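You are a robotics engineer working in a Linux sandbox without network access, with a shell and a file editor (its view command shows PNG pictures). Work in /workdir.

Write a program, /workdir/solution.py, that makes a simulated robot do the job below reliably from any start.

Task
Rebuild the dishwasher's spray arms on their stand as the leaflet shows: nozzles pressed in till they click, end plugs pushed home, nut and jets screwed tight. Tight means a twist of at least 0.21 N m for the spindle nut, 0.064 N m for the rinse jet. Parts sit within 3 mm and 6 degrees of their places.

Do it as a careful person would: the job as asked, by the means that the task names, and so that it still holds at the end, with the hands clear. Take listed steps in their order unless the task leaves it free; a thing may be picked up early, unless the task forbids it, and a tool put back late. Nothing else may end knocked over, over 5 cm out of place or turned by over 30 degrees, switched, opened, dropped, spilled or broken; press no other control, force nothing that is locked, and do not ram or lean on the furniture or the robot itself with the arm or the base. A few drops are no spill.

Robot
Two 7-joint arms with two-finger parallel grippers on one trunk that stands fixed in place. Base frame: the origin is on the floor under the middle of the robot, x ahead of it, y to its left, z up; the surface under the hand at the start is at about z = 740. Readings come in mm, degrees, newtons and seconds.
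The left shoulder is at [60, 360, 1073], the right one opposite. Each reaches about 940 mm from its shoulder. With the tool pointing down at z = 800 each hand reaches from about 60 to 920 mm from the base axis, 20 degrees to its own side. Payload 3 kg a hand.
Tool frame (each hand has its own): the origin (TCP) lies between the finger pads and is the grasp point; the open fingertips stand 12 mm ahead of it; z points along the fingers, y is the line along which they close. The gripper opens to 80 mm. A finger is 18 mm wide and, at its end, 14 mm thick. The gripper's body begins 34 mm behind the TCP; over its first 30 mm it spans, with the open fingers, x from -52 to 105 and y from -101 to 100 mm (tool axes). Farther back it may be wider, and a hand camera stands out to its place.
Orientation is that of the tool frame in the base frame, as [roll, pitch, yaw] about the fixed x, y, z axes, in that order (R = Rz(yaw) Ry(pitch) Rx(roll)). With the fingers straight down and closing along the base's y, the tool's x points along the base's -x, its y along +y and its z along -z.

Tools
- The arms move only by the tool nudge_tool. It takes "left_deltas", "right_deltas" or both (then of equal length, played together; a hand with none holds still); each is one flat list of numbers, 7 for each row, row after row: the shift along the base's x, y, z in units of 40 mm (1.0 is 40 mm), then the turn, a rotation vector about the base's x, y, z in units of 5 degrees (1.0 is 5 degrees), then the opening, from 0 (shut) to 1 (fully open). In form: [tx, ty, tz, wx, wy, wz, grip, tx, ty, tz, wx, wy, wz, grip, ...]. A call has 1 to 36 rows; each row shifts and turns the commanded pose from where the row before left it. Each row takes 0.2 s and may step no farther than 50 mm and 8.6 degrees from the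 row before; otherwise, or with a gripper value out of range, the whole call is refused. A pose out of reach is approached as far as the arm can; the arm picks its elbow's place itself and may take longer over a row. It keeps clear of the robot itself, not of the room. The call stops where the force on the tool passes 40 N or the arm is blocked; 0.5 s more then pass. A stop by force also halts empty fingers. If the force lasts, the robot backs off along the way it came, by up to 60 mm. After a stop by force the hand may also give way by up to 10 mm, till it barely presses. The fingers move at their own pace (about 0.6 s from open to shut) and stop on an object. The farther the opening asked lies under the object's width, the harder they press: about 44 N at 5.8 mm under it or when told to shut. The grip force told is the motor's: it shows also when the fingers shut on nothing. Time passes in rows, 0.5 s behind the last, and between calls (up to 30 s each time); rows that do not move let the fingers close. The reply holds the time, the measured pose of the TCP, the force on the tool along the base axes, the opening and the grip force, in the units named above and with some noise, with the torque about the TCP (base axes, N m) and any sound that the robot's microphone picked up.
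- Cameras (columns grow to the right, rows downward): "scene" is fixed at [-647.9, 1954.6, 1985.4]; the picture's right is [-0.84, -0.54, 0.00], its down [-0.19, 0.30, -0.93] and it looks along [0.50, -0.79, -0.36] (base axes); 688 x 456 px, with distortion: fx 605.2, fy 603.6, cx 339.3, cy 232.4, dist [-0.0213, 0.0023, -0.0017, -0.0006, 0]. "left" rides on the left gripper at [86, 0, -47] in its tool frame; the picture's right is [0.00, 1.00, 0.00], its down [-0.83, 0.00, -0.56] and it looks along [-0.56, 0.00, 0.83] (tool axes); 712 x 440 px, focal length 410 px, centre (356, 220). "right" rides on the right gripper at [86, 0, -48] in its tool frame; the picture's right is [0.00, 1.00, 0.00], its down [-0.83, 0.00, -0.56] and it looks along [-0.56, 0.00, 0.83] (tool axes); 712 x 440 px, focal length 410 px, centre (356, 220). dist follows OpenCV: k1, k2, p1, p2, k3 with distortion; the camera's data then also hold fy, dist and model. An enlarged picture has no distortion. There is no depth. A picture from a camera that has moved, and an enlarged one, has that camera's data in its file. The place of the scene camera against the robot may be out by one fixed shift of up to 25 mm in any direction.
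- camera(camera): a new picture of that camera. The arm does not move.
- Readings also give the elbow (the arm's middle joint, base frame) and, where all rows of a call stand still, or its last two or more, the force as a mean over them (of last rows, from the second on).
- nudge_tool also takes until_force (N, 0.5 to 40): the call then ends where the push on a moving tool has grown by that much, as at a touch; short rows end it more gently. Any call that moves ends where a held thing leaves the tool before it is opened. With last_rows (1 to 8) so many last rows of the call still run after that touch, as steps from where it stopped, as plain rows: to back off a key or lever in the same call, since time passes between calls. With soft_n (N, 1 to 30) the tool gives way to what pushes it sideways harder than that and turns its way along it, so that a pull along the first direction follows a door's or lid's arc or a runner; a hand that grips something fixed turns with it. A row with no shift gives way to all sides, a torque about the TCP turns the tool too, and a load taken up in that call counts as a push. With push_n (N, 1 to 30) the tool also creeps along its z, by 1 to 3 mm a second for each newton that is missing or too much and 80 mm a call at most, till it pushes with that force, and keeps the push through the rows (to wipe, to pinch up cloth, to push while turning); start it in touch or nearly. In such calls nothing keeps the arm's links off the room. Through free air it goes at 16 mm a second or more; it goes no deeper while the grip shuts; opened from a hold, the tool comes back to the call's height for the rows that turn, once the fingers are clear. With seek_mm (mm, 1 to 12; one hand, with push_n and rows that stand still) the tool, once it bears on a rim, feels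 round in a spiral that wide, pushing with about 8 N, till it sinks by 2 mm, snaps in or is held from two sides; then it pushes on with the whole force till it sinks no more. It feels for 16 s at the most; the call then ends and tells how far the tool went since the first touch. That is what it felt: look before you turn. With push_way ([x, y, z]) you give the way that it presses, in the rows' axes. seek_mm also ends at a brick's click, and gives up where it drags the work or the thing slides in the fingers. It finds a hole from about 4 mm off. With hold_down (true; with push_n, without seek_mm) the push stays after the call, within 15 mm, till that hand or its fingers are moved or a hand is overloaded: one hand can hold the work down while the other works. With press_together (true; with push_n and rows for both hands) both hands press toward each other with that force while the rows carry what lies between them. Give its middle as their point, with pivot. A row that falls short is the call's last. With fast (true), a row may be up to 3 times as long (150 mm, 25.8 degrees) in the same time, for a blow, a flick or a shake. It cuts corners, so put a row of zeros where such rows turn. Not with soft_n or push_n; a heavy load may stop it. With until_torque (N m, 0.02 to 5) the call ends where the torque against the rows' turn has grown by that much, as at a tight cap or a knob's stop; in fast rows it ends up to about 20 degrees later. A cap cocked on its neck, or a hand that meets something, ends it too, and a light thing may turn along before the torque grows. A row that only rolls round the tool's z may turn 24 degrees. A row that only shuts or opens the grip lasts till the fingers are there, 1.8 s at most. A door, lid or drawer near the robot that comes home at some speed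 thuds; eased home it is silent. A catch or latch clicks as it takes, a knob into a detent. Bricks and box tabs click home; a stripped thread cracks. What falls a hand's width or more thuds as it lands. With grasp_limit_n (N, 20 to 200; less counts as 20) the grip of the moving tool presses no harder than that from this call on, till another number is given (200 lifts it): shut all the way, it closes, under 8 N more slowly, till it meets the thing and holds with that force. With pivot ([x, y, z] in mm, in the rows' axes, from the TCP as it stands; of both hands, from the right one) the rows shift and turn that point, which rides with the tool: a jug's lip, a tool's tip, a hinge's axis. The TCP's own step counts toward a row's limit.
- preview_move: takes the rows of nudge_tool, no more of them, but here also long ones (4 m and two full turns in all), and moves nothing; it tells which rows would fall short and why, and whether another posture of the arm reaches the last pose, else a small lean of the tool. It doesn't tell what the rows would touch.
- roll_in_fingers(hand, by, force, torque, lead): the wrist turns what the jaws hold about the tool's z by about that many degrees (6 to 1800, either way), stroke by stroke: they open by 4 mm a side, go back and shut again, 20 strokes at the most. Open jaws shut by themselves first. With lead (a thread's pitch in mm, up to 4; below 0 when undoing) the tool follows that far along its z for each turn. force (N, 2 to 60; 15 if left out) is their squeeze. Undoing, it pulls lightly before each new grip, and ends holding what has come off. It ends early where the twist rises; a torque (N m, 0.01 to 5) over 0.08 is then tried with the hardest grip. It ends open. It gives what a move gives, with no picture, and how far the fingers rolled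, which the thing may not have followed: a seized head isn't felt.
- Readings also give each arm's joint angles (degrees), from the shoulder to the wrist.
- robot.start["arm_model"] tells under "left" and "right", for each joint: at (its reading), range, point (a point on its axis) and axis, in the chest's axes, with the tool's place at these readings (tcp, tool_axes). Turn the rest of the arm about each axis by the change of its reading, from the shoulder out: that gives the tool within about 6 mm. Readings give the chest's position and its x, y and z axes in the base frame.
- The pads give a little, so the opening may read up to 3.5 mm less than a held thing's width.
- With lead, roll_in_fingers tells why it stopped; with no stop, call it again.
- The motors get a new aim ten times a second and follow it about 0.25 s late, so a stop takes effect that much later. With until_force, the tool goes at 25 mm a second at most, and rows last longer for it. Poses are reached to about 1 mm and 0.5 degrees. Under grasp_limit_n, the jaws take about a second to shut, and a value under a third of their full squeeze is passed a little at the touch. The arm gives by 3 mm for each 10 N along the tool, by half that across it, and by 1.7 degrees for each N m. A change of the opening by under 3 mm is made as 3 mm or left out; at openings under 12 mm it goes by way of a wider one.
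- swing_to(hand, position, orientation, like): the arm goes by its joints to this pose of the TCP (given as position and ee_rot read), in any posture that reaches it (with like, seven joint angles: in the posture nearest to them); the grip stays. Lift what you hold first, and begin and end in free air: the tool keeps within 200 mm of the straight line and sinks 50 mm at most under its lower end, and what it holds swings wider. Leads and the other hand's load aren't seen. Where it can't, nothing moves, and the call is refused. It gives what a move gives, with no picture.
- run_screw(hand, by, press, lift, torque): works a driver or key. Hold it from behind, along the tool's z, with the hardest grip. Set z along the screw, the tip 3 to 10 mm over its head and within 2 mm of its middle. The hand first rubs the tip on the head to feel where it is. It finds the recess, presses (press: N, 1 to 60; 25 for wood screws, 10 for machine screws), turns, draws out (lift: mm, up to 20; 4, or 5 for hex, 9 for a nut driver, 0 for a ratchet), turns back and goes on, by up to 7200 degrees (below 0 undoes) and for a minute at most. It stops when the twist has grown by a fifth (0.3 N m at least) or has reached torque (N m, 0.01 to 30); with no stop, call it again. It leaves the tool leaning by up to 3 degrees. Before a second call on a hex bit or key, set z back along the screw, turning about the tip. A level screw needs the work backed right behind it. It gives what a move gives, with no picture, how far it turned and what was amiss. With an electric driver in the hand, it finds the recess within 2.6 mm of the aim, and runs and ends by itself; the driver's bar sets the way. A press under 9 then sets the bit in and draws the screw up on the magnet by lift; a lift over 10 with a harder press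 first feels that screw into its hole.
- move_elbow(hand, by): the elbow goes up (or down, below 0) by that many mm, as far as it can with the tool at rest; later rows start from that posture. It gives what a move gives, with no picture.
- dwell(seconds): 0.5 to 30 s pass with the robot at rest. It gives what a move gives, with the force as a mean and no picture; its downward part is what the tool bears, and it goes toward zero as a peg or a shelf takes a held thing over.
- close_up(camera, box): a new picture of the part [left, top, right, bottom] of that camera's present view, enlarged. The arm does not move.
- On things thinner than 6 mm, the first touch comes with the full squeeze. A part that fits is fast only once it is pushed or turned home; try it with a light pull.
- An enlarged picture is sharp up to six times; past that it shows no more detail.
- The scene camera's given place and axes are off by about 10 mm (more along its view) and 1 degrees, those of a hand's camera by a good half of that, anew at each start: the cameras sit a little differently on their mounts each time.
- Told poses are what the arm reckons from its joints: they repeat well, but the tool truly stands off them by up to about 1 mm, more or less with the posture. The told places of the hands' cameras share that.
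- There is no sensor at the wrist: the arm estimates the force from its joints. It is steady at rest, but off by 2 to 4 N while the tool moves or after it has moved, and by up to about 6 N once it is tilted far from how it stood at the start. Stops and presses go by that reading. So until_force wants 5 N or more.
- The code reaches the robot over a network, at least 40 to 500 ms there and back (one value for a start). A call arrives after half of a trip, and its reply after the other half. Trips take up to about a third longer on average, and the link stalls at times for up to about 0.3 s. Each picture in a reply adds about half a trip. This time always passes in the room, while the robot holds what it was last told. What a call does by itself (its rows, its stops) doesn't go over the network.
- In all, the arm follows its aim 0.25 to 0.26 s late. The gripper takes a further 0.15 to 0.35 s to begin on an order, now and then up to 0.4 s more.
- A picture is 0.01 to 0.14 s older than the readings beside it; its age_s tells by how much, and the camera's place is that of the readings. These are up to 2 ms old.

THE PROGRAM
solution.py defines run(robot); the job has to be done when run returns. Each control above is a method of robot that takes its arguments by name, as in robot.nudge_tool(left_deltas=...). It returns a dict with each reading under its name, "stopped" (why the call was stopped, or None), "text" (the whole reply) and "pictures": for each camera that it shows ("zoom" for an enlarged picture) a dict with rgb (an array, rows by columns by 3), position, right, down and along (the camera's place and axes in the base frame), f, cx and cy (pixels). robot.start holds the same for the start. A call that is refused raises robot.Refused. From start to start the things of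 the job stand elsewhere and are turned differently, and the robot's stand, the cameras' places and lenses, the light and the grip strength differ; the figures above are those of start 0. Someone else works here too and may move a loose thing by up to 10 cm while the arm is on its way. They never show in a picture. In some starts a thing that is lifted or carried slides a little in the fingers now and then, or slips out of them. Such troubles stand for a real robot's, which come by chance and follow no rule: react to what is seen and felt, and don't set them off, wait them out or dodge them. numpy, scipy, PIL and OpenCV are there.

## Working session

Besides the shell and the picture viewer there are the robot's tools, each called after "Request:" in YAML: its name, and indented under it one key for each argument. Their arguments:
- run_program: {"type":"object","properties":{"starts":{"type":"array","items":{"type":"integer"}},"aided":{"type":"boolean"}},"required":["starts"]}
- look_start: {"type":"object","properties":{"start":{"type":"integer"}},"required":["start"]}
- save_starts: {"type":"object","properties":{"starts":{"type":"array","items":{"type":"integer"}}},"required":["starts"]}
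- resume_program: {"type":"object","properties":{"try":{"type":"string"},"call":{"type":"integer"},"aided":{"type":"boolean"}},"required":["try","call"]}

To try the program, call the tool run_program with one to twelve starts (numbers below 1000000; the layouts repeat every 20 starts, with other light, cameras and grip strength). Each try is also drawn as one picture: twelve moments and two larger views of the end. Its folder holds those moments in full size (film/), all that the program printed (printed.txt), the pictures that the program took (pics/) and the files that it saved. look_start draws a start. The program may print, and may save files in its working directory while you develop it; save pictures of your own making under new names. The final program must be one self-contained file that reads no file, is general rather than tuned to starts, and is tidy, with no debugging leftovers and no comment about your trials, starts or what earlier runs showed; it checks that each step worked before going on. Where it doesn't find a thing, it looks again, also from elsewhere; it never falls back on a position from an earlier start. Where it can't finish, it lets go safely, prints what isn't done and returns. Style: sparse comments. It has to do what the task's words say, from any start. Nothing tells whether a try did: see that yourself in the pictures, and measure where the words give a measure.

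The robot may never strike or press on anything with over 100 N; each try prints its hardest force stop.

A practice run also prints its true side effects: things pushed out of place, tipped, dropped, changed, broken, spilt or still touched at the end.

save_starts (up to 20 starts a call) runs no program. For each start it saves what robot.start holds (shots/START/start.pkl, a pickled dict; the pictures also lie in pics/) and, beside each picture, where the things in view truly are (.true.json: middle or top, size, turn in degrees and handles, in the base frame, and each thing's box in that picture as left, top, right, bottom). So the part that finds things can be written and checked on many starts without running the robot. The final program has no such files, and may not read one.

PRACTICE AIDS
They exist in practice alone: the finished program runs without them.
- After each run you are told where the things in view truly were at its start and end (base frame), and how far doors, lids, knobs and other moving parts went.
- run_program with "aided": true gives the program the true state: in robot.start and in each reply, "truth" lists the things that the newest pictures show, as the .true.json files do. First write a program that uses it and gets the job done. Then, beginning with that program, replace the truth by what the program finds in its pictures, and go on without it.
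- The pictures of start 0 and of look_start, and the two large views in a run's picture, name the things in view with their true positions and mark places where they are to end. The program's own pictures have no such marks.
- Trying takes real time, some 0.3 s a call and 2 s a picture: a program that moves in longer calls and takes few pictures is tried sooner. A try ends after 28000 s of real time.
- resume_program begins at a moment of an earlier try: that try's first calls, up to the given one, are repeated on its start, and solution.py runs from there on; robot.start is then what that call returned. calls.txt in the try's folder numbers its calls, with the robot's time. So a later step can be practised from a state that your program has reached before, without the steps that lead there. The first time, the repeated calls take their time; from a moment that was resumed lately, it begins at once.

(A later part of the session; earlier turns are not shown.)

Request:
run_program:
  starts: [9,11,12,13,14,15,16,17,18,19,8,3]
  aided: true

```text
start 9: the program ran to its end; ended at 3433 s after 1114 calls; force stops 0; side effects: none; picture: runs/026_start9/film.png
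truly, at the start (base frame, mm): spray arm stand middle [603.0, -69.0, 793.0], turned -118.0 degrees; bearing bush middle [477.0, -357.0, 769.0], turned -93.0 degrees; steel wash arm middle [595.0, 325.0, 774.0], turned 0.0 degrees; square coupling middle [479.0, -425.0, 775.0], turned -93.0 degrees; steel rinse arm middle [586.0, -496.0, 768.0], turned -93.0 degrees; thrust ring middle [542.0, -361.0, 764.0], turned -93.0 degrees; arm end plug middle [655.0, 211.0, 775.0], turned -94.0 degrees; arm end plug middle [723.0, 211.0, 775.0], turned -94.0 degrees; spindle nut middle [629.0, -425.0, 768.0], turned -93.0 degrees; blue wash nozzle middle [449.0, 126.0, 748.0], turned -9.0 degrees; blue wash nozzle middle [533.0, 128.0, 748.0], turned -165.0 degrees; blue wash nozzle middle [581.0, 126.0, 748.0], turned -75.0 degrees; blue wash nozzle middle [425.0, 279.0, 748.0], turned 4.0 degrees; red wash nozzle middle [485.0, 195.0, 763.0], turned -90.0 degrees; red wash nozzle middle [595.0, 255.0, 763.0], turned -90.0 degrees; rinse jet middle [712.0, -369.0, 765.0], turned -93.0 degrees
truly, at the end (base frame, mm): spray arm stand middle [603.0, -69.0, 793.0], turned -118.0 degrees; steel wash arm middle [603.0, -70.0, 788.0], turned 62.0 degrees; square coupling middle [603.0, -70.0, 807.0], turned -121.0 degrees; steel rinse arm middle [603.0, -70.0, 820.0], turned -124.0 degrees; thrust ring middle [604.0, -69.0, 832.0], turned -16.0 degrees; arm end plug middle [533.0, -201.0, 782.0], turned -121.0 degrees; arm end plug middle [673.0, 61.0, 782.0], turned 65.0 degrees; spindle nut middle [603.0, -70.0, 844.0], turned 19.0 degrees; blue wash nozzle middle [565.0, -143.0, 796.0], turned -11.0 degrees; blue wash nozzle middle [642.0, 2.0, 796.0], turned 77.0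 degrees; blue wash nozzle middle [626.0, -28.0, 796.0], turned 91.0 degrees; blue wash nozzle middle [581.0, -113.0, 795.0], turned -103.0 degrees; red wash nozzle middle [658.0, 32.0, 795.0], turned -88.0 degrees; red wash nozzle middle [549.0, -173.0, 795.0], turned -103.0 degrees; rinse jet middle [712.0, -369.0, 765.0], turned -93.0 degrees; rinse jet middle [709.0, -429.0, 765.0], turned -93.0 degrees

start 11: the program ran to its end; ended at 1466 s after 811 calls; force stops 0; side effects: none; picture: runs/026_start11/film.png
truly, at the start (base frame, mm): spray arm stand middle [577.0, -27.0, 793.0], turned 29.0 degrees; bearing bush middle [392.0, -244.0, 769.0], turned -92.0 degrees; steel wash arm middle [577.0, 423.0, 774.0], turned -7.0 degrees; square coupling middle [395.0, -312.0, 775.0], turned -92.0 degrees; steel rinse arm middle [503.0, -381.0, 768.0], turned -92.0 degrees; thrust ring middle [457.0, -247.0, 764.0], turned -92.0 degrees; arm end plug middle [623.0, 302.0, 775.0], turned -100.0 degrees; arm end plug middle [691.0, 294.0, 775.0], turned -100.0 degrees; spindle nut middle [545.0, -309.0, 768.0], turned -92.0 degrees; blue wash nozzle middle [460.0, 366.0, 763.0], turned -97.0 degrees; blue wash nozzle middle [543.0, 173.0, 748.0], turned -166.0 degrees; blue wash nozzle middle [391.0, 351.0, 748.0], turned -166.0 degrees; blue wash nozzle middle [562.0, 294.0, 763.0], turned -97.0 degrees; red wash nozzle middle [452.0, 307.0, 763.0], turned -97.0 degrees; red wash nozzle middle [395.0, 253.0, 748.0], turned -88.0 degrees; rinse jet middle [627.0, -252.0, 765.0], turned -92.0 degrees
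truly, at the end (base frame, mm): spray arm stand middle [577.0, -27.0, 793.0], turned 29.0 degrees; steel wash arm middle [577.0, -26.0, 788.0], turned 29.0 degrees; square coupling middle [577.0, -27.0, 807.0], turned -61.0 degrees; steel rinse arm middle [577.0, -27.0, 820.0], turned -151.0 degrees; thrust ring middle [577.0, -27.0, 832.0], turned -94.0 degrees; arm end plug middle [449.0, -97.0, 783.0], turned -151.0 degrees; arm end plug middle [704.0, 45.0, 783.0], turned 29.0 degrees; spindle nut middle [565.0, 130.0, 755.0], turned -168.0 degrees; blue wash nozzle middle [535.0, -50.0, 795.0], turned -66.0 degrees; blue wash nozzle middle [619.0, -3.0, 795.0], turned 69.0 degrees; blue wash nozzle middle [648.0, 14.0, 796.0], turned 107.0 degrees; blue wash nozzle middle [505.0, -66.0, 795.0], turned -81.0 degrees; red wash nozzle middle [678.0, 30.0, 796.0], turned -88.0 degrees; red wash nozzle middle [475.0, -83.0, 796.0], turned 26.0 degrees; rinse jet middle [627.0, -252.0, 765.0], turned -92.0 degrees; rinse jet middle [625.0, -312.0, 765.0], turned -92.0 degrees

start 12: the program ran to its end; ended at 1944 s after 968 calls; force stops 0; side effects: none; picture: runs/026_start12/film.png
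truly, at the start (base frame, mm): spray arm stand middle [515.0, -7.0, 793.0], turned -38.0 degrees; bearing bush middle [404.0, -323.0, 769.0], turned -73.0 degrees; steel wash arm middle [545.0, 375.0, 774.0], turned 0.0 degrees; square coupling middle [428.0, -386.0, 775.0], turned -73.0 degrees; steel rinse arm middle [553.0, -417.0, 768.0], turned -73.0 degrees; thrust ring middle [467.0, -304.0, 764.0], turned -73.0 degrees; arm end plug middle [605.0, 261.0, 775.0], turned -94.0 degrees; arm end plug middle [673.0, 261.0, 775.0], turned -94.0 degrees; spindle nut middle [570.0, -336.0, 768.0], turned -73.0 degrees; blue wash nozzle middle [375.0, 241.0, 748.0], turned -73.0 degrees; blue wash nozzle middle [445.0, 175.0, 748.0], turned -45.0 degrees; blue wash nozzle middle [483.0, 425.0, 748.0], turned 176.0 degrees; blue wash nozzle middle [510.0, 172.0, 748.0], turned 84.0 degrees; red wash nozzle middle [435.0, 245.0, 763.0], turned -90.0 degrees; red wash nozzle middle [372.0, 294.0, 748.0], turned 23.0 degrees; rinse jet middle [629.0, -255.0, 765.0], turned -73.0 degrees
truly, at the end (base frame, mm): spray arm stand middle [515.0, -7.0, 793.0], turned -38.0 degrees; steel wash arm middle [515.0, -7.0, 788.0], turned -38.0 degrees; square coupling middle [515.0, -7.0, 807.0], turned -127.0 degrees; steel rinse arm middle [515.0, -7.0, 820.0], turned -38.0 degrees; thrust ring middle [467.0, -304.0, 764.0], turned -73.0 degrees; arm end plug middle [630.0, -97.0, 783.0], turned -38.0 degrees; arm end plug middle [400.0, 82.0, 782.0], turned 142.0 degrees; spindle nut middle [570.0, -336.0, 768.0], turned -73.0 degrees; blue wash nozzle middle [580.0, -58.0, 795.0], turned -65.0 degrees; blue wash nozzle middle [553.0, -37.0, 795.0], turned -83.0 degrees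; blue wash nozzle middle [451.0, 43.0, 795.0], turned 1.0 degrees; blue wash nozzle middle [477.0, 22.0, 795.0], turned -23.0 degrees; red wash nozzle middle [607.0, -78.0, 795.0], turned -90.0 degrees; red wash nozzle middle [424.0, 64.0, 795.0], turned 10.0 degrees; rinse jet middle [629.0, -255.0, 765.0], turned -73.0 degrees; rinse jet middle [647.0, -312.0, 765.0], turned -73.0 degrees

start 13: the program ran to its end; ended at 681 s after 290 calls; force stops 0; side effects: none; picture: runs/026_start13/film.png
truly, at the start (base frame, mm): spray arm stand middle [605.0, 5.0, 793.0], turned 175.0 degrees; bearing bush middle [530.0, -231.0, 769.0], turned -100.0 degrees; steel wash arm middle [632.0, 319.0, 774.0], turned -4.0 degrees; square coupling middle [523.0, -298.0, 775.0], turned -100.0 degrees; steel rinse arm middle [620.0, -382.0, 768.0], turned -100.0 degrees; thrust ring middle [594.0, -243.0, 764.0], turned -100.0 degrees; arm end plug middle [685.0, 202.0, 775.0], turned -97.0 degrees; arm end plug middle [752.0, 198.0, 775.0], turned -97.0 degrees; spindle nut middle [672.0, -317.0, 768.0], turned -100.0 degrees; blue wash nozzle middle [667.0, 120.0, 748.0], turned -73.0 degrees; blue wash nozzle middle [569.0, 193.0, 763.0], turned -94.0 degrees; blue wash nozzle middle [596.0, 123.0, 748.0], turned -104.0 degrees; red wash nozzle middle [462.0, 234.0, 748.0], turned -175.0 degrees; rinse jet middle [761.0, -272.0, 765.0], turned -100.0 degrees; rinse jet middle [751.0, -331.0, 765.0], turned -100.0 degrees; grey nozzle board middle [627.0, 244.0, 750.0], turned -94.0 degrees
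truly, at the end (base frame, mm): spray arm stand middle [605.0, 5.0, 793.0], turned 175.0 degrees; bearing bush middle [605.0, 5.0, 779.0], turned -120.0 degrees; steel wash arm middle [632.0, 319.0, 774.0], turned -4.0 degrees; square coupling middle [523.0, -298.0, 775.0], turned -100.0 degrees; steel rinse arm middle [620.0, -382.0, 768.0], turned -100.0 degrees; thrust ring middle [594.0, -243.0, 764.0], turned -100.0 degrees; arm end plug middle [685.0, 202.0, 775.0], turned -97.0 degrees; arm end plug middle [752.0, 198.0, 775.0], turned -97.0 degrees; spindle nut middle [672.0, -317.0, 768.0], turned -100.0 degrees; blue wash nozzle middle [502.0, 129.0, 748.0], turned -17.0 degrees; blue wash nozzle middle [667.0, 120.0, 748.0], turned -73.0 degrees; blue wash nozzle middle [569.0, 193.0, 763.0], turned -94.0 degrees; blue wash nozzle middle [596.0, 123.0, 748.0], turned -104.0 degrees; red wash nozzle middle [462.0, 234.0, 748.0], turned -175.0 degrees

start 14: the program ran to its end; ended at 1692 s after 827 calls; force stops 0; side effects: none; picture: runs/026_start14/film.png
truly, at the start (base frame, mm): spray arm stand middle [638.0, 28.0, 793.0], turned -78.0 degrees; bearing bush middle [523.0, -276.0, 769.0], turned -77.0 degrees; steel wash arm middle [650.0, 401.0, 774.0], turned -5.0 degrees; square coupling middle [544.0, -340.0, 775.0], turned -77.0 degrees; steel rinse arm middle [666.0, -378.0, 768.0], turned -77.0 degrees; thrust ring middle [586.0, -260.0, 764.0], turned -77.0 degrees; arm end plug middle [699.0, 283.0, 775.0], turned -98.0 degrees; arm end plug middle [767.0, 277.0, 775.0], turned -98.0 degrees; spindle nut middle [688.0, -298.0, 768.0], turned -77.0 degrees; blue wash nozzle middle [534.0, 341.0, 763.0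], turned -95.0 degrees; blue wash nozzle middle [589.0, 337.0, 763.0], turned -95.0 degrees; blue wash nozzle middle [583.0, 277.0, 763.0], turned -95.0 degrees; blue wash nozzle middle [638.0, 272.0, 763.0], turned -95.0 degrees; red wash nozzle middle [543.0, 213.0, 748.0], turned -46.0 degrees; red wash nozzle middle [644.0, 332.0, 763.0], turned -95.0 degrees; rinse jet middle [752.0, -221.0, 765.0], turned -77.0 degrees
truly, at the end (base frame, mm): spray arm stand middle [638.0, 28.0, 793.0], turned -78.0 degrees; steel wash arm middle [638.0, 27.0, 788.0], turned -78.0 degrees; square coupling middle [638.0, 27.0, 807.0], turned -78.0 degrees; steel rinse arm middle [638.0, 28.0, 820.0], turned -78.0 degrees; thrust ring middle [637.0, 27.0, 832.0], turned -79.0 degrees; arm end plug middle [668.0, -115.0, 782.0], turned -78.0 degrees; arm end plug middle [607.0, 169.0, 782.0], turned 102.0 degrees; spindle nut middle [638.0, 28.0, 844.0], turned -99.0 degrees; blue wash nozzle middle [621.0, 108.0, 795.0], turned -98.0 degrees; blue wash nozzle middle [655.0, -53.0, 795.0], turned -128.0 degrees; blue wash nozzle middle [648.0, -20.0, 795.0], turned -98.0 degrees; blue wash nozzle middle [628.0, 74.0, 795.0], turned -97.0 degrees; red wash nozzle middle [614.0, 141.0, 795.0], turned 56.0 degrees; red wash nozzle middle [662.0, -86.0, 795.0], turned -83.0 degrees; rinse jet middle [548.0, 8.0, 829.0], turned -107.0 degrees; rinse jet middle [728.0, 47.0, 829.0], turned -45.0 degrees

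start 15: the program ran to its end; ended at 2090 s after 913 calls; force stops 0; side effects: none; picture: runs/026_start15/film.png
truly, at the start (base frame, mm): spray arm stand middle [551.0, -64.0, 793.0], turned 11.0 degrees; bearing bush middle [446.0, -330.0, 769.0], turned -81.0 degrees; steel wash arm middle [572.0, 355.0, 774.0], turned 6.0 degrees; square coupling middle [461.0, -395.0, 775.0], turned -81.0 degrees; steel rinse arm middle [580.0, -444.0, 768.0], turned -81.0 degrees; thrust ring middle [510.0, -320.0, 764.0], turned -81.0 degrees; arm end plug middle [644.0, 248.0, 775.0], turned -88.0 degrees; arm end plug middle [711.0, 255.0, 775.0], turned -88.0 degrees; spindle nut middle [608.0, -366.0, 768.0], turned -81.0 degrees; blue wash nozzle middle [543.0, 397.0, 748.0], turned -100.0 degrees; blue wash nozzle middle [408.0, 280.0, 748.0], turned -28.0 degrees; blue wash nozzle middle [455.0, 132.0, 748.0], turned -61.0 degrees; blue wash nozzle middle [586.0, 225.0, 763.0], turned -84.0 degrees; red wash nozzle middle [414.0, 224.0, 748.0], turned 52.0 degrees; red wash nozzle middle [579.0, 285.0, 763.0], turned -84.0 degrees; rinse jet middle [678.0, -294.0, 765.0], turned -81.0 degrees
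truly, at the end (base frame, mm): spray arm stand middle [545.0, -67.0, 793.0], turned 10.0 degrees; steel wash arm middle [546.0, -67.0, 788.0], turned 10.0 degrees; square coupling middle [545.0, -67.0, 807.0], turned -80.0 degrees; steel rinse arm middle [545.0, -67.0, 820.0], turned 9.0 degrees; thrust ring middle [545.0, -66.0, 832.0], turned -116.0 degrees; arm end plug middle [690.0, -42.0, 782.0], turned 11.0 degrees; arm end plug middle [402.0, -91.0, 782.0], turned -170.0 degrees; spindle nut middle [545.0, -67.0, 844.0], turned -106.0 degrees; blue wash nozzle middle [465.0, -81.0, 796.0], turned -133.0 degrees; blue wash nozzle middle [593.0, -59.0, 795.0], turned 43.0 degrees; blue wash nozzle middle [627.0, -53.0, 795.0], turned -170.0 degrees; blue wash nozzle middle [498.0, -75.0, 795.0], turned -91.0 degrees; red wash nozzle middle [431.0, -86.0, 795.0], turned -140.0 degrees; red wash nozzle middle [660.0, -47.0, 795.0], turned -88.0 degrees; rinse jet middle [530.0, 23.0, 829.0], turned -80.0 degrees; rinse jet middle [560.0, -158.0, 829.0], turned -80.0 degrees
The right hand could not be cleared: the right arm did not get through (out of reach)

start 16: the program ran to its end; ended at 561 s after 269 calls; force stops 0; side effects: none; picture: runs/026_start16/film.png
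truly, at the start (base frame, mm): spray arm stand middle [446.0, -14.0, 793.0], turned 15.0 degrees; bearing bush middle [341.0, -288.0, 769.0], turned -88.0 degrees; steel wash arm middle [482.0, 413.0, 774.0], turned -5.0 degrees; square coupling middle [348.0, -355.0, 775.0], turned -88.0 degrees; steel rinse arm middle [460.0, -418.0, 768.0], turned -88.0 degrees; thrust ring middle [406.0, -286.0, 764.0], turned -88.0 degrees; arm end plug middle [531.0, 294.0, 775.0], turned -98.0 degrees; arm end plug middle [599.0, 288.0, 775.0], turned -98.0 degrees; spindle nut middle [498.0, -344.0, 768.0], turned -88.0 degrees; blue wash nozzle middle [366.0, 353.0, 763.0], turned -95.0 degrees; blue wash nozzle middle [286.0, 284.0, 748.0], turned 135.0 degrees; blue wash nozzle middle [380.0, 186.0, 748.0], turned 41.0 degrees; blue wash nozzle middle [488.0, 211.0, 748.0], turned -127.0 degrees; red wash nozzle middle [361.0, 293.0, 763.0], turned -95.0 degrees; red wash nozzle middle [475.0, 343.0, 763.0], turned -95.0 degrees; rinse jet middle [576.0, -282.0, 765.0], turned -88.0 degrees
truly, at the end (base frame, mm): spray arm stand middle [446.0, -14.0, 793.0], turned 15.0 degrees; bearing bush middle [446.0, -14.0, 779.0], turned -74.0 degrees; steel wash arm middle [446.0, -14.0, 788.0], turned 15.0 degrees; square coupling middle [348.0, -355.0, 775.0], turned -88.0 degrees; steel rinse arm middle [460.0, -418.0, 768.0], turned -88.0 degrees; thrust ring middle [406.0, -286.0, 764.0], turned -88.0 degrees; arm end plug middle [531.0, 294.0, 775.0], turned 132.0 degrees; arm end plug middle [599.0, 288.0, 775.0], turned 132.0 degrees; spindle nut middle [498.0, -344.0, 768.0], turned -88.0 degrees; blue wash nozzle middle [367.0, -36.0, 795.0], turned -95.0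 degrees; blue wash nozzle middle [286.0, 284.0, 748.0], turned 135.0 degrees; blue wash nozzle middle [493.0, -2.0, 796.0], turned -61.0 degrees; blue wash nozzle middle [525.0, 7.0, 796.0], turned 62.0 degrees; red wash nozzle middle [361.0, 293.0, 763.0], turned -95.0 degrees; red wash nozzle middle [475.0, 343.0, 763.0], turned -95.0 degrees; rinse jet middle [576.0, -282.0, 765.0], turned -88.0 degrees

start 17: the program ran to its end; ended at 1458 s after 656 calls; force stops 0; side effects: none; picture: runs/026_start17/film.png
truly, at the start (base frame, mm): spray arm stand middle [583.0, -65.0, 793.0], turned -21.0 degrees; bearing bush middle [473.0, -360.0, 769.0], turned -92.0 degrees; steel wash arm middle [567.0, 373.0, 774.0], turned -8.0 degrees; square coupling middle [476.0, -427.0, 775.0], turned -92.0 degrees; steel rinse arm middle [584.0, -496.0, 768.0], turned -92.0 degrees; thrust ring middle [538.0, -362.0, 764.0], turned -92.0 degrees; arm end plug middle [611.0, 252.0, 775.0], turned -102.0 degrees; arm end plug middle [679.0, 242.0, 775.0], turned -102.0 degrees; spindle nut middle [626.0, -425.0, 768.0], turned -92.0 degrees; blue wash nozzle middle [527.0, 175.0, 748.0], turned -124.0 degrees; blue wash nozzle middle [375.0, 224.0, 748.0], turned -164.0 degrees; blue wash nozzle middle [552.0, 420.0, 748.0], turned -124.0 degrees; blue wash nozzle middle [550.0, 244.0, 763.0], turned -98.0 degrees; red wash nozzle middle [495.0, 122.0, 748.0], turned -106.0 degrees; red wash nozzle middle [441.0, 259.0, 763.0], turned 123.0 degrees; rinse jet middle [708.0, -367.0, 765.0], turned -92.0 degrees
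truly, at the end (base frame, mm): spray arm stand middle [589.0, -66.0, 793.0], turned -22.0 degrees; steel wash arm middle [591.0, -66.0, 788.0], turned -21.0 degrees; square coupling middle [476.0, -427.0, 775.0], turned -92.0 degrees; steel rinse arm middle [584.0, -496.0, 768.0], turned -92.0 degrees; thrust ring middle [538.0, -362.0, 764.0], turned -92.0 degrees; arm end plug middle [455.0, -14.0, 782.0], turned 158.0 degrees; arm end plug middle [592.0, 340.0, 769.0], turned 177.0 degrees; spindle nut middle [626.0, -425.0, 768.0], turned -92.0 degrees; blue wash nozzle middle [635.0, -83.0, 795.0], turned -126.0 degrees; blue wash nozzle middle [667.0, -96.0, 796.0], turned -68.0 degrees; blue wash nozzle middle [514.0, -36.0, 796.0], turned -123.0 degrees; blue wash nozzle middle [546.0, -49.0, 795.0], turned -1.0 degrees; red wash nozzle middle [482.0, -24.0, 797.0], turned -52.0 degrees; red wash nozzle middle [699.0, -108.0, 796.0], turned 117.0 degrees; rinse jet middle [706.0, -427.0, 765.0], turned -92.0 degrees

start 18: the program ran to its end; ended at 922 s after 505 calls; force stops 0; side effects: none; picture: runs/026_start18/film.png
truly, at the start (base frame, mm): spray arm stand middle [552.0, -31.0, 793.0], turned -107.0 degrees; bearing bush middle [423.0, -362.0, 769.0], turned -83.0 degrees; steel wash arm middle [564.0, 357.0, 774.0], turned -13.0 degrees; square coupling middle [436.0, -428.0, 775.0], turned -83.0 degrees; steel rinse arm middle [554.0, -480.0, 768.0], turned -83.0 degrees; thrust ring middle [487.0, -354.0, 764.0], turned -83.0 degrees; arm end plug middle [597.0, 232.0, 775.0], turned -106.0 degrees; arm end plug middle [663.0, 217.0, 775.0], turned -106.0 degrees; spindle nut middle [584.0, -402.0, 768.0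], turned -83.0 degrees; blue wash nozzle middle [441.0, 313.0, 763.0], turned -103.0 degrees; blue wash nozzle middle [495.0, 301.0, 763.0], turned -103.0 degrees; blue wash nozzle middle [481.0, 242.0, 763.0], turned -103.0 degrees; blue wash nozzle middle [535.0, 230.0, 763.0], turned -103.0 degrees; red wash nozzle middle [379.0, 304.0, 748.0], turned 2.0 degrees; red wash nozzle middle [548.0, 289.0, 763.0], turned -103.0 degrees; rinse jet middle [656.0, -332.0, 765.0], turned -83.0 degrees
truly, at the end (base frame, mm): spray arm stand middle [552.0, -31.0, 793.0], turned -107.0 degrees; steel wash arm middle [553.0, -30.0, 788.0], turned -107.0 degrees; square coupling middle [436.0, -428.0, 775.0], turned -83.0 degrees; steel rinse arm middle [554.0, -480.0, 768.0], turned -83.0 degrees; thrust ring middle [487.0, -354.0, 764.0], turned -83.0 degrees; arm end plug middle [512.0, -168.0, 783.0], turned -107.0 degrees; arm end plug middle [595.0, 109.0, 783.0], turned 74.0 degrees; spindle nut middle [584.0, -402.0, 768.0], turned -83.0 degrees; blue wash nozzle middle [530.0, -108.0, 795.0], turned -120.0 degrees; blue wash nozzle middle [567.0, 16.0, 795.0], turned -105.0 degrees; blue wash nozzle middle [577.0, 49.0, 795.0], turned -105.0 degrees; blue wash nozzle middle [540.0, -75.0, 795.0], turned 165.0 degrees; red wash nozzle middle [587.0, 82.0, 796.0], turned -112.0 degrees; red wash nozzle middle [520.0, -141.0, 795.0], turned -104.0 degrees; rinse jet middle [656.0, -332.0, 765.0], turned -83.0 degrees; rinse jet middle [664.0, -392.0, 765.0], turned -83.0 degrees

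start 19: the program ran to its end; ended at 2786 s after 1207 calls; force stops 0; side effects: none; picture: runs/026_start19/film.png
truly, at the start (base frame, mm): spray arm stand middle [487.0, -52.0, 793.0], turned 17.0 degrees; bearing bush middle [402.0, -374.0, 769.0], turned -100.0 degrees; steel wash arm middle [495.0, 275.0, 774.0], turned 0.0 degrees; square coupling middle [395.0, -441.0, 775.0], turned -100.0 degrees; steel rinse arm middle [492.0, -525.0, 768.0], turned -100.0 degrees; thrust ring middle [466.0, -385.0, 764.0], turned -100.0 degrees; arm end plug middle [555.0, 161.0, 775.0], turned -94.0 degrees; arm end plug middle [623.0, 161.0, 775.0], turned -94.0 degrees; spindle nut middle [544.0, -460.0, 768.0], turned -100.0 degrees; blue wash nozzle middle [328.0, 140.0, 748.0], turned 145.0 degrees; blue wash nozzle middle [523.0, 327.0, 748.0], turned -110.0 degrees; blue wash nozzle middle [482.0, 54.0, 748.0], turned 76.0 degrees; blue wash nozzle middle [495.0, 145.0, 763.0], turned -90.0 degrees; red wash nozzle middle [338.0, 77.0, 748.0], turned -58.0 degrees; red wash nozzle middle [428.0, 318.0, 748.0], turned 91.0 degrees; rinse jet middle [633.0, -415.0, 765.0], turned -100.0 degrees
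truly, at the end (base frame, mm): spray arm stand middle [487.0, -49.0, 793.0], turned 18.0 degrees; steel wash arm middle [488.0, -48.0, 788.0], turned 18.0 degrees; square coupling middle [488.0, -48.0, 807.0], turned -72.0 degrees; steel rinse arm middle [488.0, -48.0, 820.0], turned -162.0 degrees; thrust ring middle [488.0, -49.0, 832.0], turned -140.0 degrees; arm end plug middle [626.0, -2.0, 782.0], turned 20.0 degrees; arm end plug middle [350.0, -94.0, 782.0], turned -160.0 degrees; spindle nut middle [487.0, -49.0, 844.0], turned -71.0 degrees; blue wash nozzle middle [566.0, -22.0, 796.0], turned 33.0 degrees; blue wash nozzle middle [534.0, -33.0, 795.0], turned 60.0 degrees; blue wash nozzle middle [442.0, -63.0, 796.0], turned 62.0 degrees; blue wash nozzle middle [410.0, -74.0, 795.0], turned -87.0 degrees; red wash nozzle middle [378.0, -84.0, 795.0], turned 56.0 degrees; red wash nozzle middle [598.0, -12.0, 795.0], turned -133.0 degrees; rinse jet middle [460.0, 39.0, 829.0], turned -71.0 degrees; rinse jet middle [517.0, -136.0, 829.0], turned -69.0 degrees

start 8: the program ran to its end; ended at 1817 s after 765 calls; force stops 0; side effects: none; picture: runs/026_start8/film.png
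truly, at the start (base frame, mm): spray arm stand middle [626.0, 66.0, 793.0], turned -165.0 degrees; bearing bush middle [504.0, -250.0, 769.0], turned -73.0 degrees; steel wash arm middle [645.0, 475.0, 774.0], turned 0.0 degrees; square coupling middle [529.0, -313.0, 775.0], turned -73.0 degrees; steel rinse arm middle [653.0, -343.0, 768.0], turned -73.0 degrees; thrust ring middle [566.0, -231.0, 764.0], turned -73.0 degrees; arm end plug middle [705.0, 361.0, 775.0], turned -94.0 degrees; arm end plug middle [773.0, 361.0, 775.0], turned -94.0 degrees; spindle nut middle [670.0, -261.0, 768.0], turned -73.0 degrees; blue wash nozzle middle [472.0, 344.0, 748.0], turned -80.0 degrees; blue wash nozzle middle [467.0, 369.0, 748.0], turned 151.0 degrees; blue wash nozzle middle [561.0, 527.0, 748.0], turned -84.0 degrees; blue wash nozzle middle [683.0, 280.0, 748.0], turned -14.0 degrees; red wash nozzle middle [514.0, 279.0, 748.0], turned -89.0 degrees; red wash nozzle middle [645.0, 405.0, 763.0], turned -90.0 degrees; rinse jet middle [728.0, -180.0, 765.0], turned -73.0 degrees
truly, at the end (base frame, mm): spray arm stand middle [625.0, 65.0, 793.0], turned -165.0 degrees; steel wash arm middle [626.0, 66.0, 788.0], turned 15.0 degrees; square coupling middle [529.0, -313.0, 775.0], turned -73.0 degrees; steel rinse arm middle [653.0, -343.0, 768.0], turned -73.0 degrees; thrust ring middle [566.0, -231.0, 764.0], turned -73.0 degrees; arm end plug middle [642.0, 337.0, 775.0], turned 88.0 degrees; arm end plug middle [781.0, 331.0, 769.0], turned 90.0 degrees; spindle nut middle [670.0, -261.0, 768.0], turned -73.0 degrees; blue wash nozzle middle [706.0, 87.0, 796.0], turned 150.0 degrees; blue wash nozzle middle [673.0, 78.0, 795.0], turned -81.0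 degrees; blue wash nozzle middle [580.0, 53.0, 796.0], turned 178.0 degrees; blue wash nozzle middle [547.0, 44.0, 795.0], turned -88.0 degrees; red wash nozzle middle [514.0, 36.0, 795.0], turned 164.0 degrees; red wash nozzle middle [739.0, 96.0, 795.0], turned -90.0 degrees; rinse jet middle [728.0, -180.0, 765.0], turned -73.0 degrees; rinse jet middle [746.0, -237.0, 765.0], turned -73.0 degrees

start 3: the program ran to its end; ended at 1292 s after 774 calls; force stops 0; side effects: none; picture: runs/026_start3/film.png
truly, at the start (base frame, mm): spray arm stand middle [484.0, 77.0, 793.0], turned 81.0 degrees; bearing bush middle [418.0, -165.0, 769.0], turned -99.0 degrees; steel wash arm middle [530.0, 418.0, 774.0], turned 1.0 degrees; square coupling middle [412.0, -232.0, 775.0], turned -99.0 degrees; steel rinse arm middle [510.0, -315.0, 768.0], turned -99.0 degrees; thrust ring middle [482.0, -176.0, 764.0], turned -99.0 degrees; arm end plug middle [591.0, 305.0, 775.0], turned -93.0 degrees; arm end plug middle [659.0, 306.0, 775.0], turned -93.0 degrees; spindle nut middle [562.0, -250.0, 768.0], turned -99.0 degrees; blue wash nozzle middle [421.0, 347.0, 763.0], turned -89.0 degrees; blue wash nozzle middle [518.0, 477.0, 748.0], turned -22.0 degrees; blue wash nozzle middle [476.0, 288.0, 763.0], turned -89.0 degrees; blue wash nozzle middle [531.0, 288.0, 763.0], turned -89.0 degrees; red wash nozzle middle [421.0, 287.0, 763.0], turned -89.0 degrees; red wash nozzle middle [362.0, 345.0, 748.0], turned -132.0 degrees; rinse jet middle [650.0, -204.0, 765.0], turned -99.0 degrees
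truly, at the end (base frame, mm): spray arm stand middle [486.0, 90.0, 793.0], turned 80.0 degrees; steel wash arm middle [487.0, 92.0, 788.0], turned -100.0 degrees; arm end plug middle [511.0, 236.0, 782.0], turned 83.0 degrees; arm end plug middle [463.0, -52.0, 783.0], turned -100.0 degrees; red wash nozzle middle [506.0, 206.0, 796.0], turned 33.0 degrees
```

```bash
cd /workdir; for s in 9 11 12 13 14 15 16 17 18 19 8 3; do echo "== $s"; grep -E "TROUBLE|UNDONE|Error" runs/026_start$s/log.txt | cut -c1-130 | awk '{k=$0; sub(/^\[[^]]*\]/,"",k); if(k==p){c++} else {if(c)print "     x" c+1; print; c=0}; p=k} END{if(c)print "     x" c+1}'; done; dev/ev 026_start{9,11,12,13,14,15,16,17,18,19,8,3} | grep -v found | cut -c1-200
```

```text
== 9
[96 199s] TROUBLE the left arm did not get through (stopped in row 4 (left hand): the held thing left the tool; the commanded pose
[671 1141s] TROUBLE the spindle nut is not in its place
[1114 3433s] UNDONE ['spindle nut', 'rinse jet', 'rinse jet']
== 11
[306 562s] TROUBLE the fingers did not close on the red nozzle
[793 1391s] TROUBLE the spindle nut is not in its place
[804 1417s] TROUBLE found no way to take the spindle nut
     x5
[811 1466s] UNDONE ['spindle nut', 'rinse jet', 'rinse jet']
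== 12
[708 1254s] TROUBLE found no free grasp on the thrust ring
     x6
[968 1944s] UNDONE ['thrust ring', 'spindle nut', 'rinse jet', 'rinse jet']
== 13
[114 252s] TROUBLE found no free grasp on the bearing bush
     x6
[290 681s] UNDONE ['bearing bush', 'wash arm', 'blue nozzle', 'blue nozzle', 'blue nozzle', 'blue nozzle', 'red nozzle', 'red nozz
== 14
[365 636s] TROUBLE the end plug did not go on
     x4
[827 1692s] UNDONE []
== 15
[428 866s] TROUBLE the grasp on the end plug leaves no room at its place
[871 2012s] TROUBLE the left arm did not get through (out of reach)
     x5
[906 2076s] TROUBLE the right arm did not get through (out of reach)
[910 2086s] TROUBLE found no way to take the end plug
[913 2090s] UNDONE ['end plug']
== 16
[258 494s] TROUBLE found no way to take the blue nozzle
     x9
[269 561s] UNDONE ['blue nozzle', 'red nozzle', 'red nozzle', 'end plug', 'end plug', 'square coupling', 'rinse arm', 'thrust ring
== 17
[147 316s] TROUBLE the bearing bush did not go home
[507 1075s] TROUBLE the end plug did not go on
     x2
[648 1429s] TROUBLE found no way to take the end plug
     x5
[656 1457s] UNDONE ['end plug', 'square coupling', 'rinse arm', 'thrust ring', 'spindle nut', 'rinse jet', 'rinse jet']
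== 18
[441 728s] TROUBLE the end plug is not in its place
[497 880s] TROUBLE found no way to take the end plug
     x6
[505 922s] UNDONE ['end plug', 'square coupling', 'rinse arm', 'thrust ring', 'spindle nut', 'rinse jet', 'rinse jet']
== 19
[398 793s] TROUBLE found no free grasp on the red nozzle
     x3
[488 1020s] TROUBLE the fingers did not close on the red nozzle
[669 1389s] TROUBLE the grasp on the end plug leaves no room at its place
[745 1602s] TROUBLE the end plug did not go on
     x2
[987 2135s] TROUBLE the rinse arm did not go on
[1193 2759s] TROUBLE the left arm did not get through (out of reach)
[1197 2767s] TROUBLE found no way to take the end plug
     x6
[1207 2786s] UNDONE ['end plug']
== 8
[365 865s] TROUBLE the fingers did not close on the red nozzle
[503 1163s] TROUBLE the grasp on the end plug leaves no room at its place
[512 1191s] TROUBLE found no way to take the end plug
[570 1325s] TROUBLE the end plug did not go on
     x2
[680 1633s] TROUBLE the grasp on the end plug leaves no room at its place
[728 1728s] TROUBLE the end plug did not go on
[753 1776s] TROUBLE the grasp on the end plug leaves no room at its place
[765 1816s] UNDONE ['end plug', 'end plug', 'square coupling', 'rinse arm', 'thrust ring', 'spindle nut', 'rinse jet', 'rinse jet'
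== 3
[163 333s] TROUBLE the blue nozzle did not go on
[464 818s] TROUBLE the end plug did not go on
[602 1067s] TROUBLE the end plug did not go home
[639 1119s] TROUBLE found no free grasp on the end plug
     x5
[774 1292s] UNDONE ['end plug', 'square coupling', 'rinse arm', 'thrust ring', 'spindle nut', 'rinse jet', 'rinse jet']
== 026_start9
  [96 199s] . nudge_tool {'left_deltas': 16} [628.8, 324.8, 890.0] [179.9, -7.3, 179.8] w0.0 g22.8 q[12, 22, -9, 117, 5, 49, 0] head pan, tilt: [-8.6, 50.1] stopped in row 4 (left hand): the held thin
== 026_start11
== 026_start12
== 026_start13
== 026_start14
== 026_start15
== 026_start16
== 026_start17
== 026_start18
== 026_start19
== 026_start8
== 026_start3
```

```bash
cd /workdir; ls; wc -l src/*.py; ls dev; ls runs 2>/dev/null | tail -20
```

```text
__pycache__
dev
pics
runs
shots
solution.py
src
start0
  228 src/a_geom.py
  178 src/b_parts.py
  316 src/c_fit.py
  194 src/d_arm.py
  138 src/e_site.py
  243 src/f_plan.py
  171 src/g_crew.py
  532 src/h_job.py
 2000 total
base0.py
build.sh
dry.py
ev
hooks.py
leaf.py
lg
lib.py
m1.py
m2.py
m_survey.py
mont.py
mounts006.pkl
off.py
res.py
site0.pkl
site10.pkl
site13.pkl
site14.pkl
site16.pkl
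site2.pkl
site3.pkl
site5.pkl
site7.pkl
site8.pkl
sub.py
t1.py
t10.py
t11.py
t12.py
t2.py
t3.py
t4.py
t5.py
t5b.py
t6.py
t7.py
t8.py
t9.py
vw.py
025_start10
025_start2
025_start3
025_start4
025_start5
025_start6
025_start7
025_start8
026_start11
026_start12
026_start13
026_start14
026_start15
026_start16
026_start17
026_start18
026_start19
026_start3
026_start8
026_start9
```

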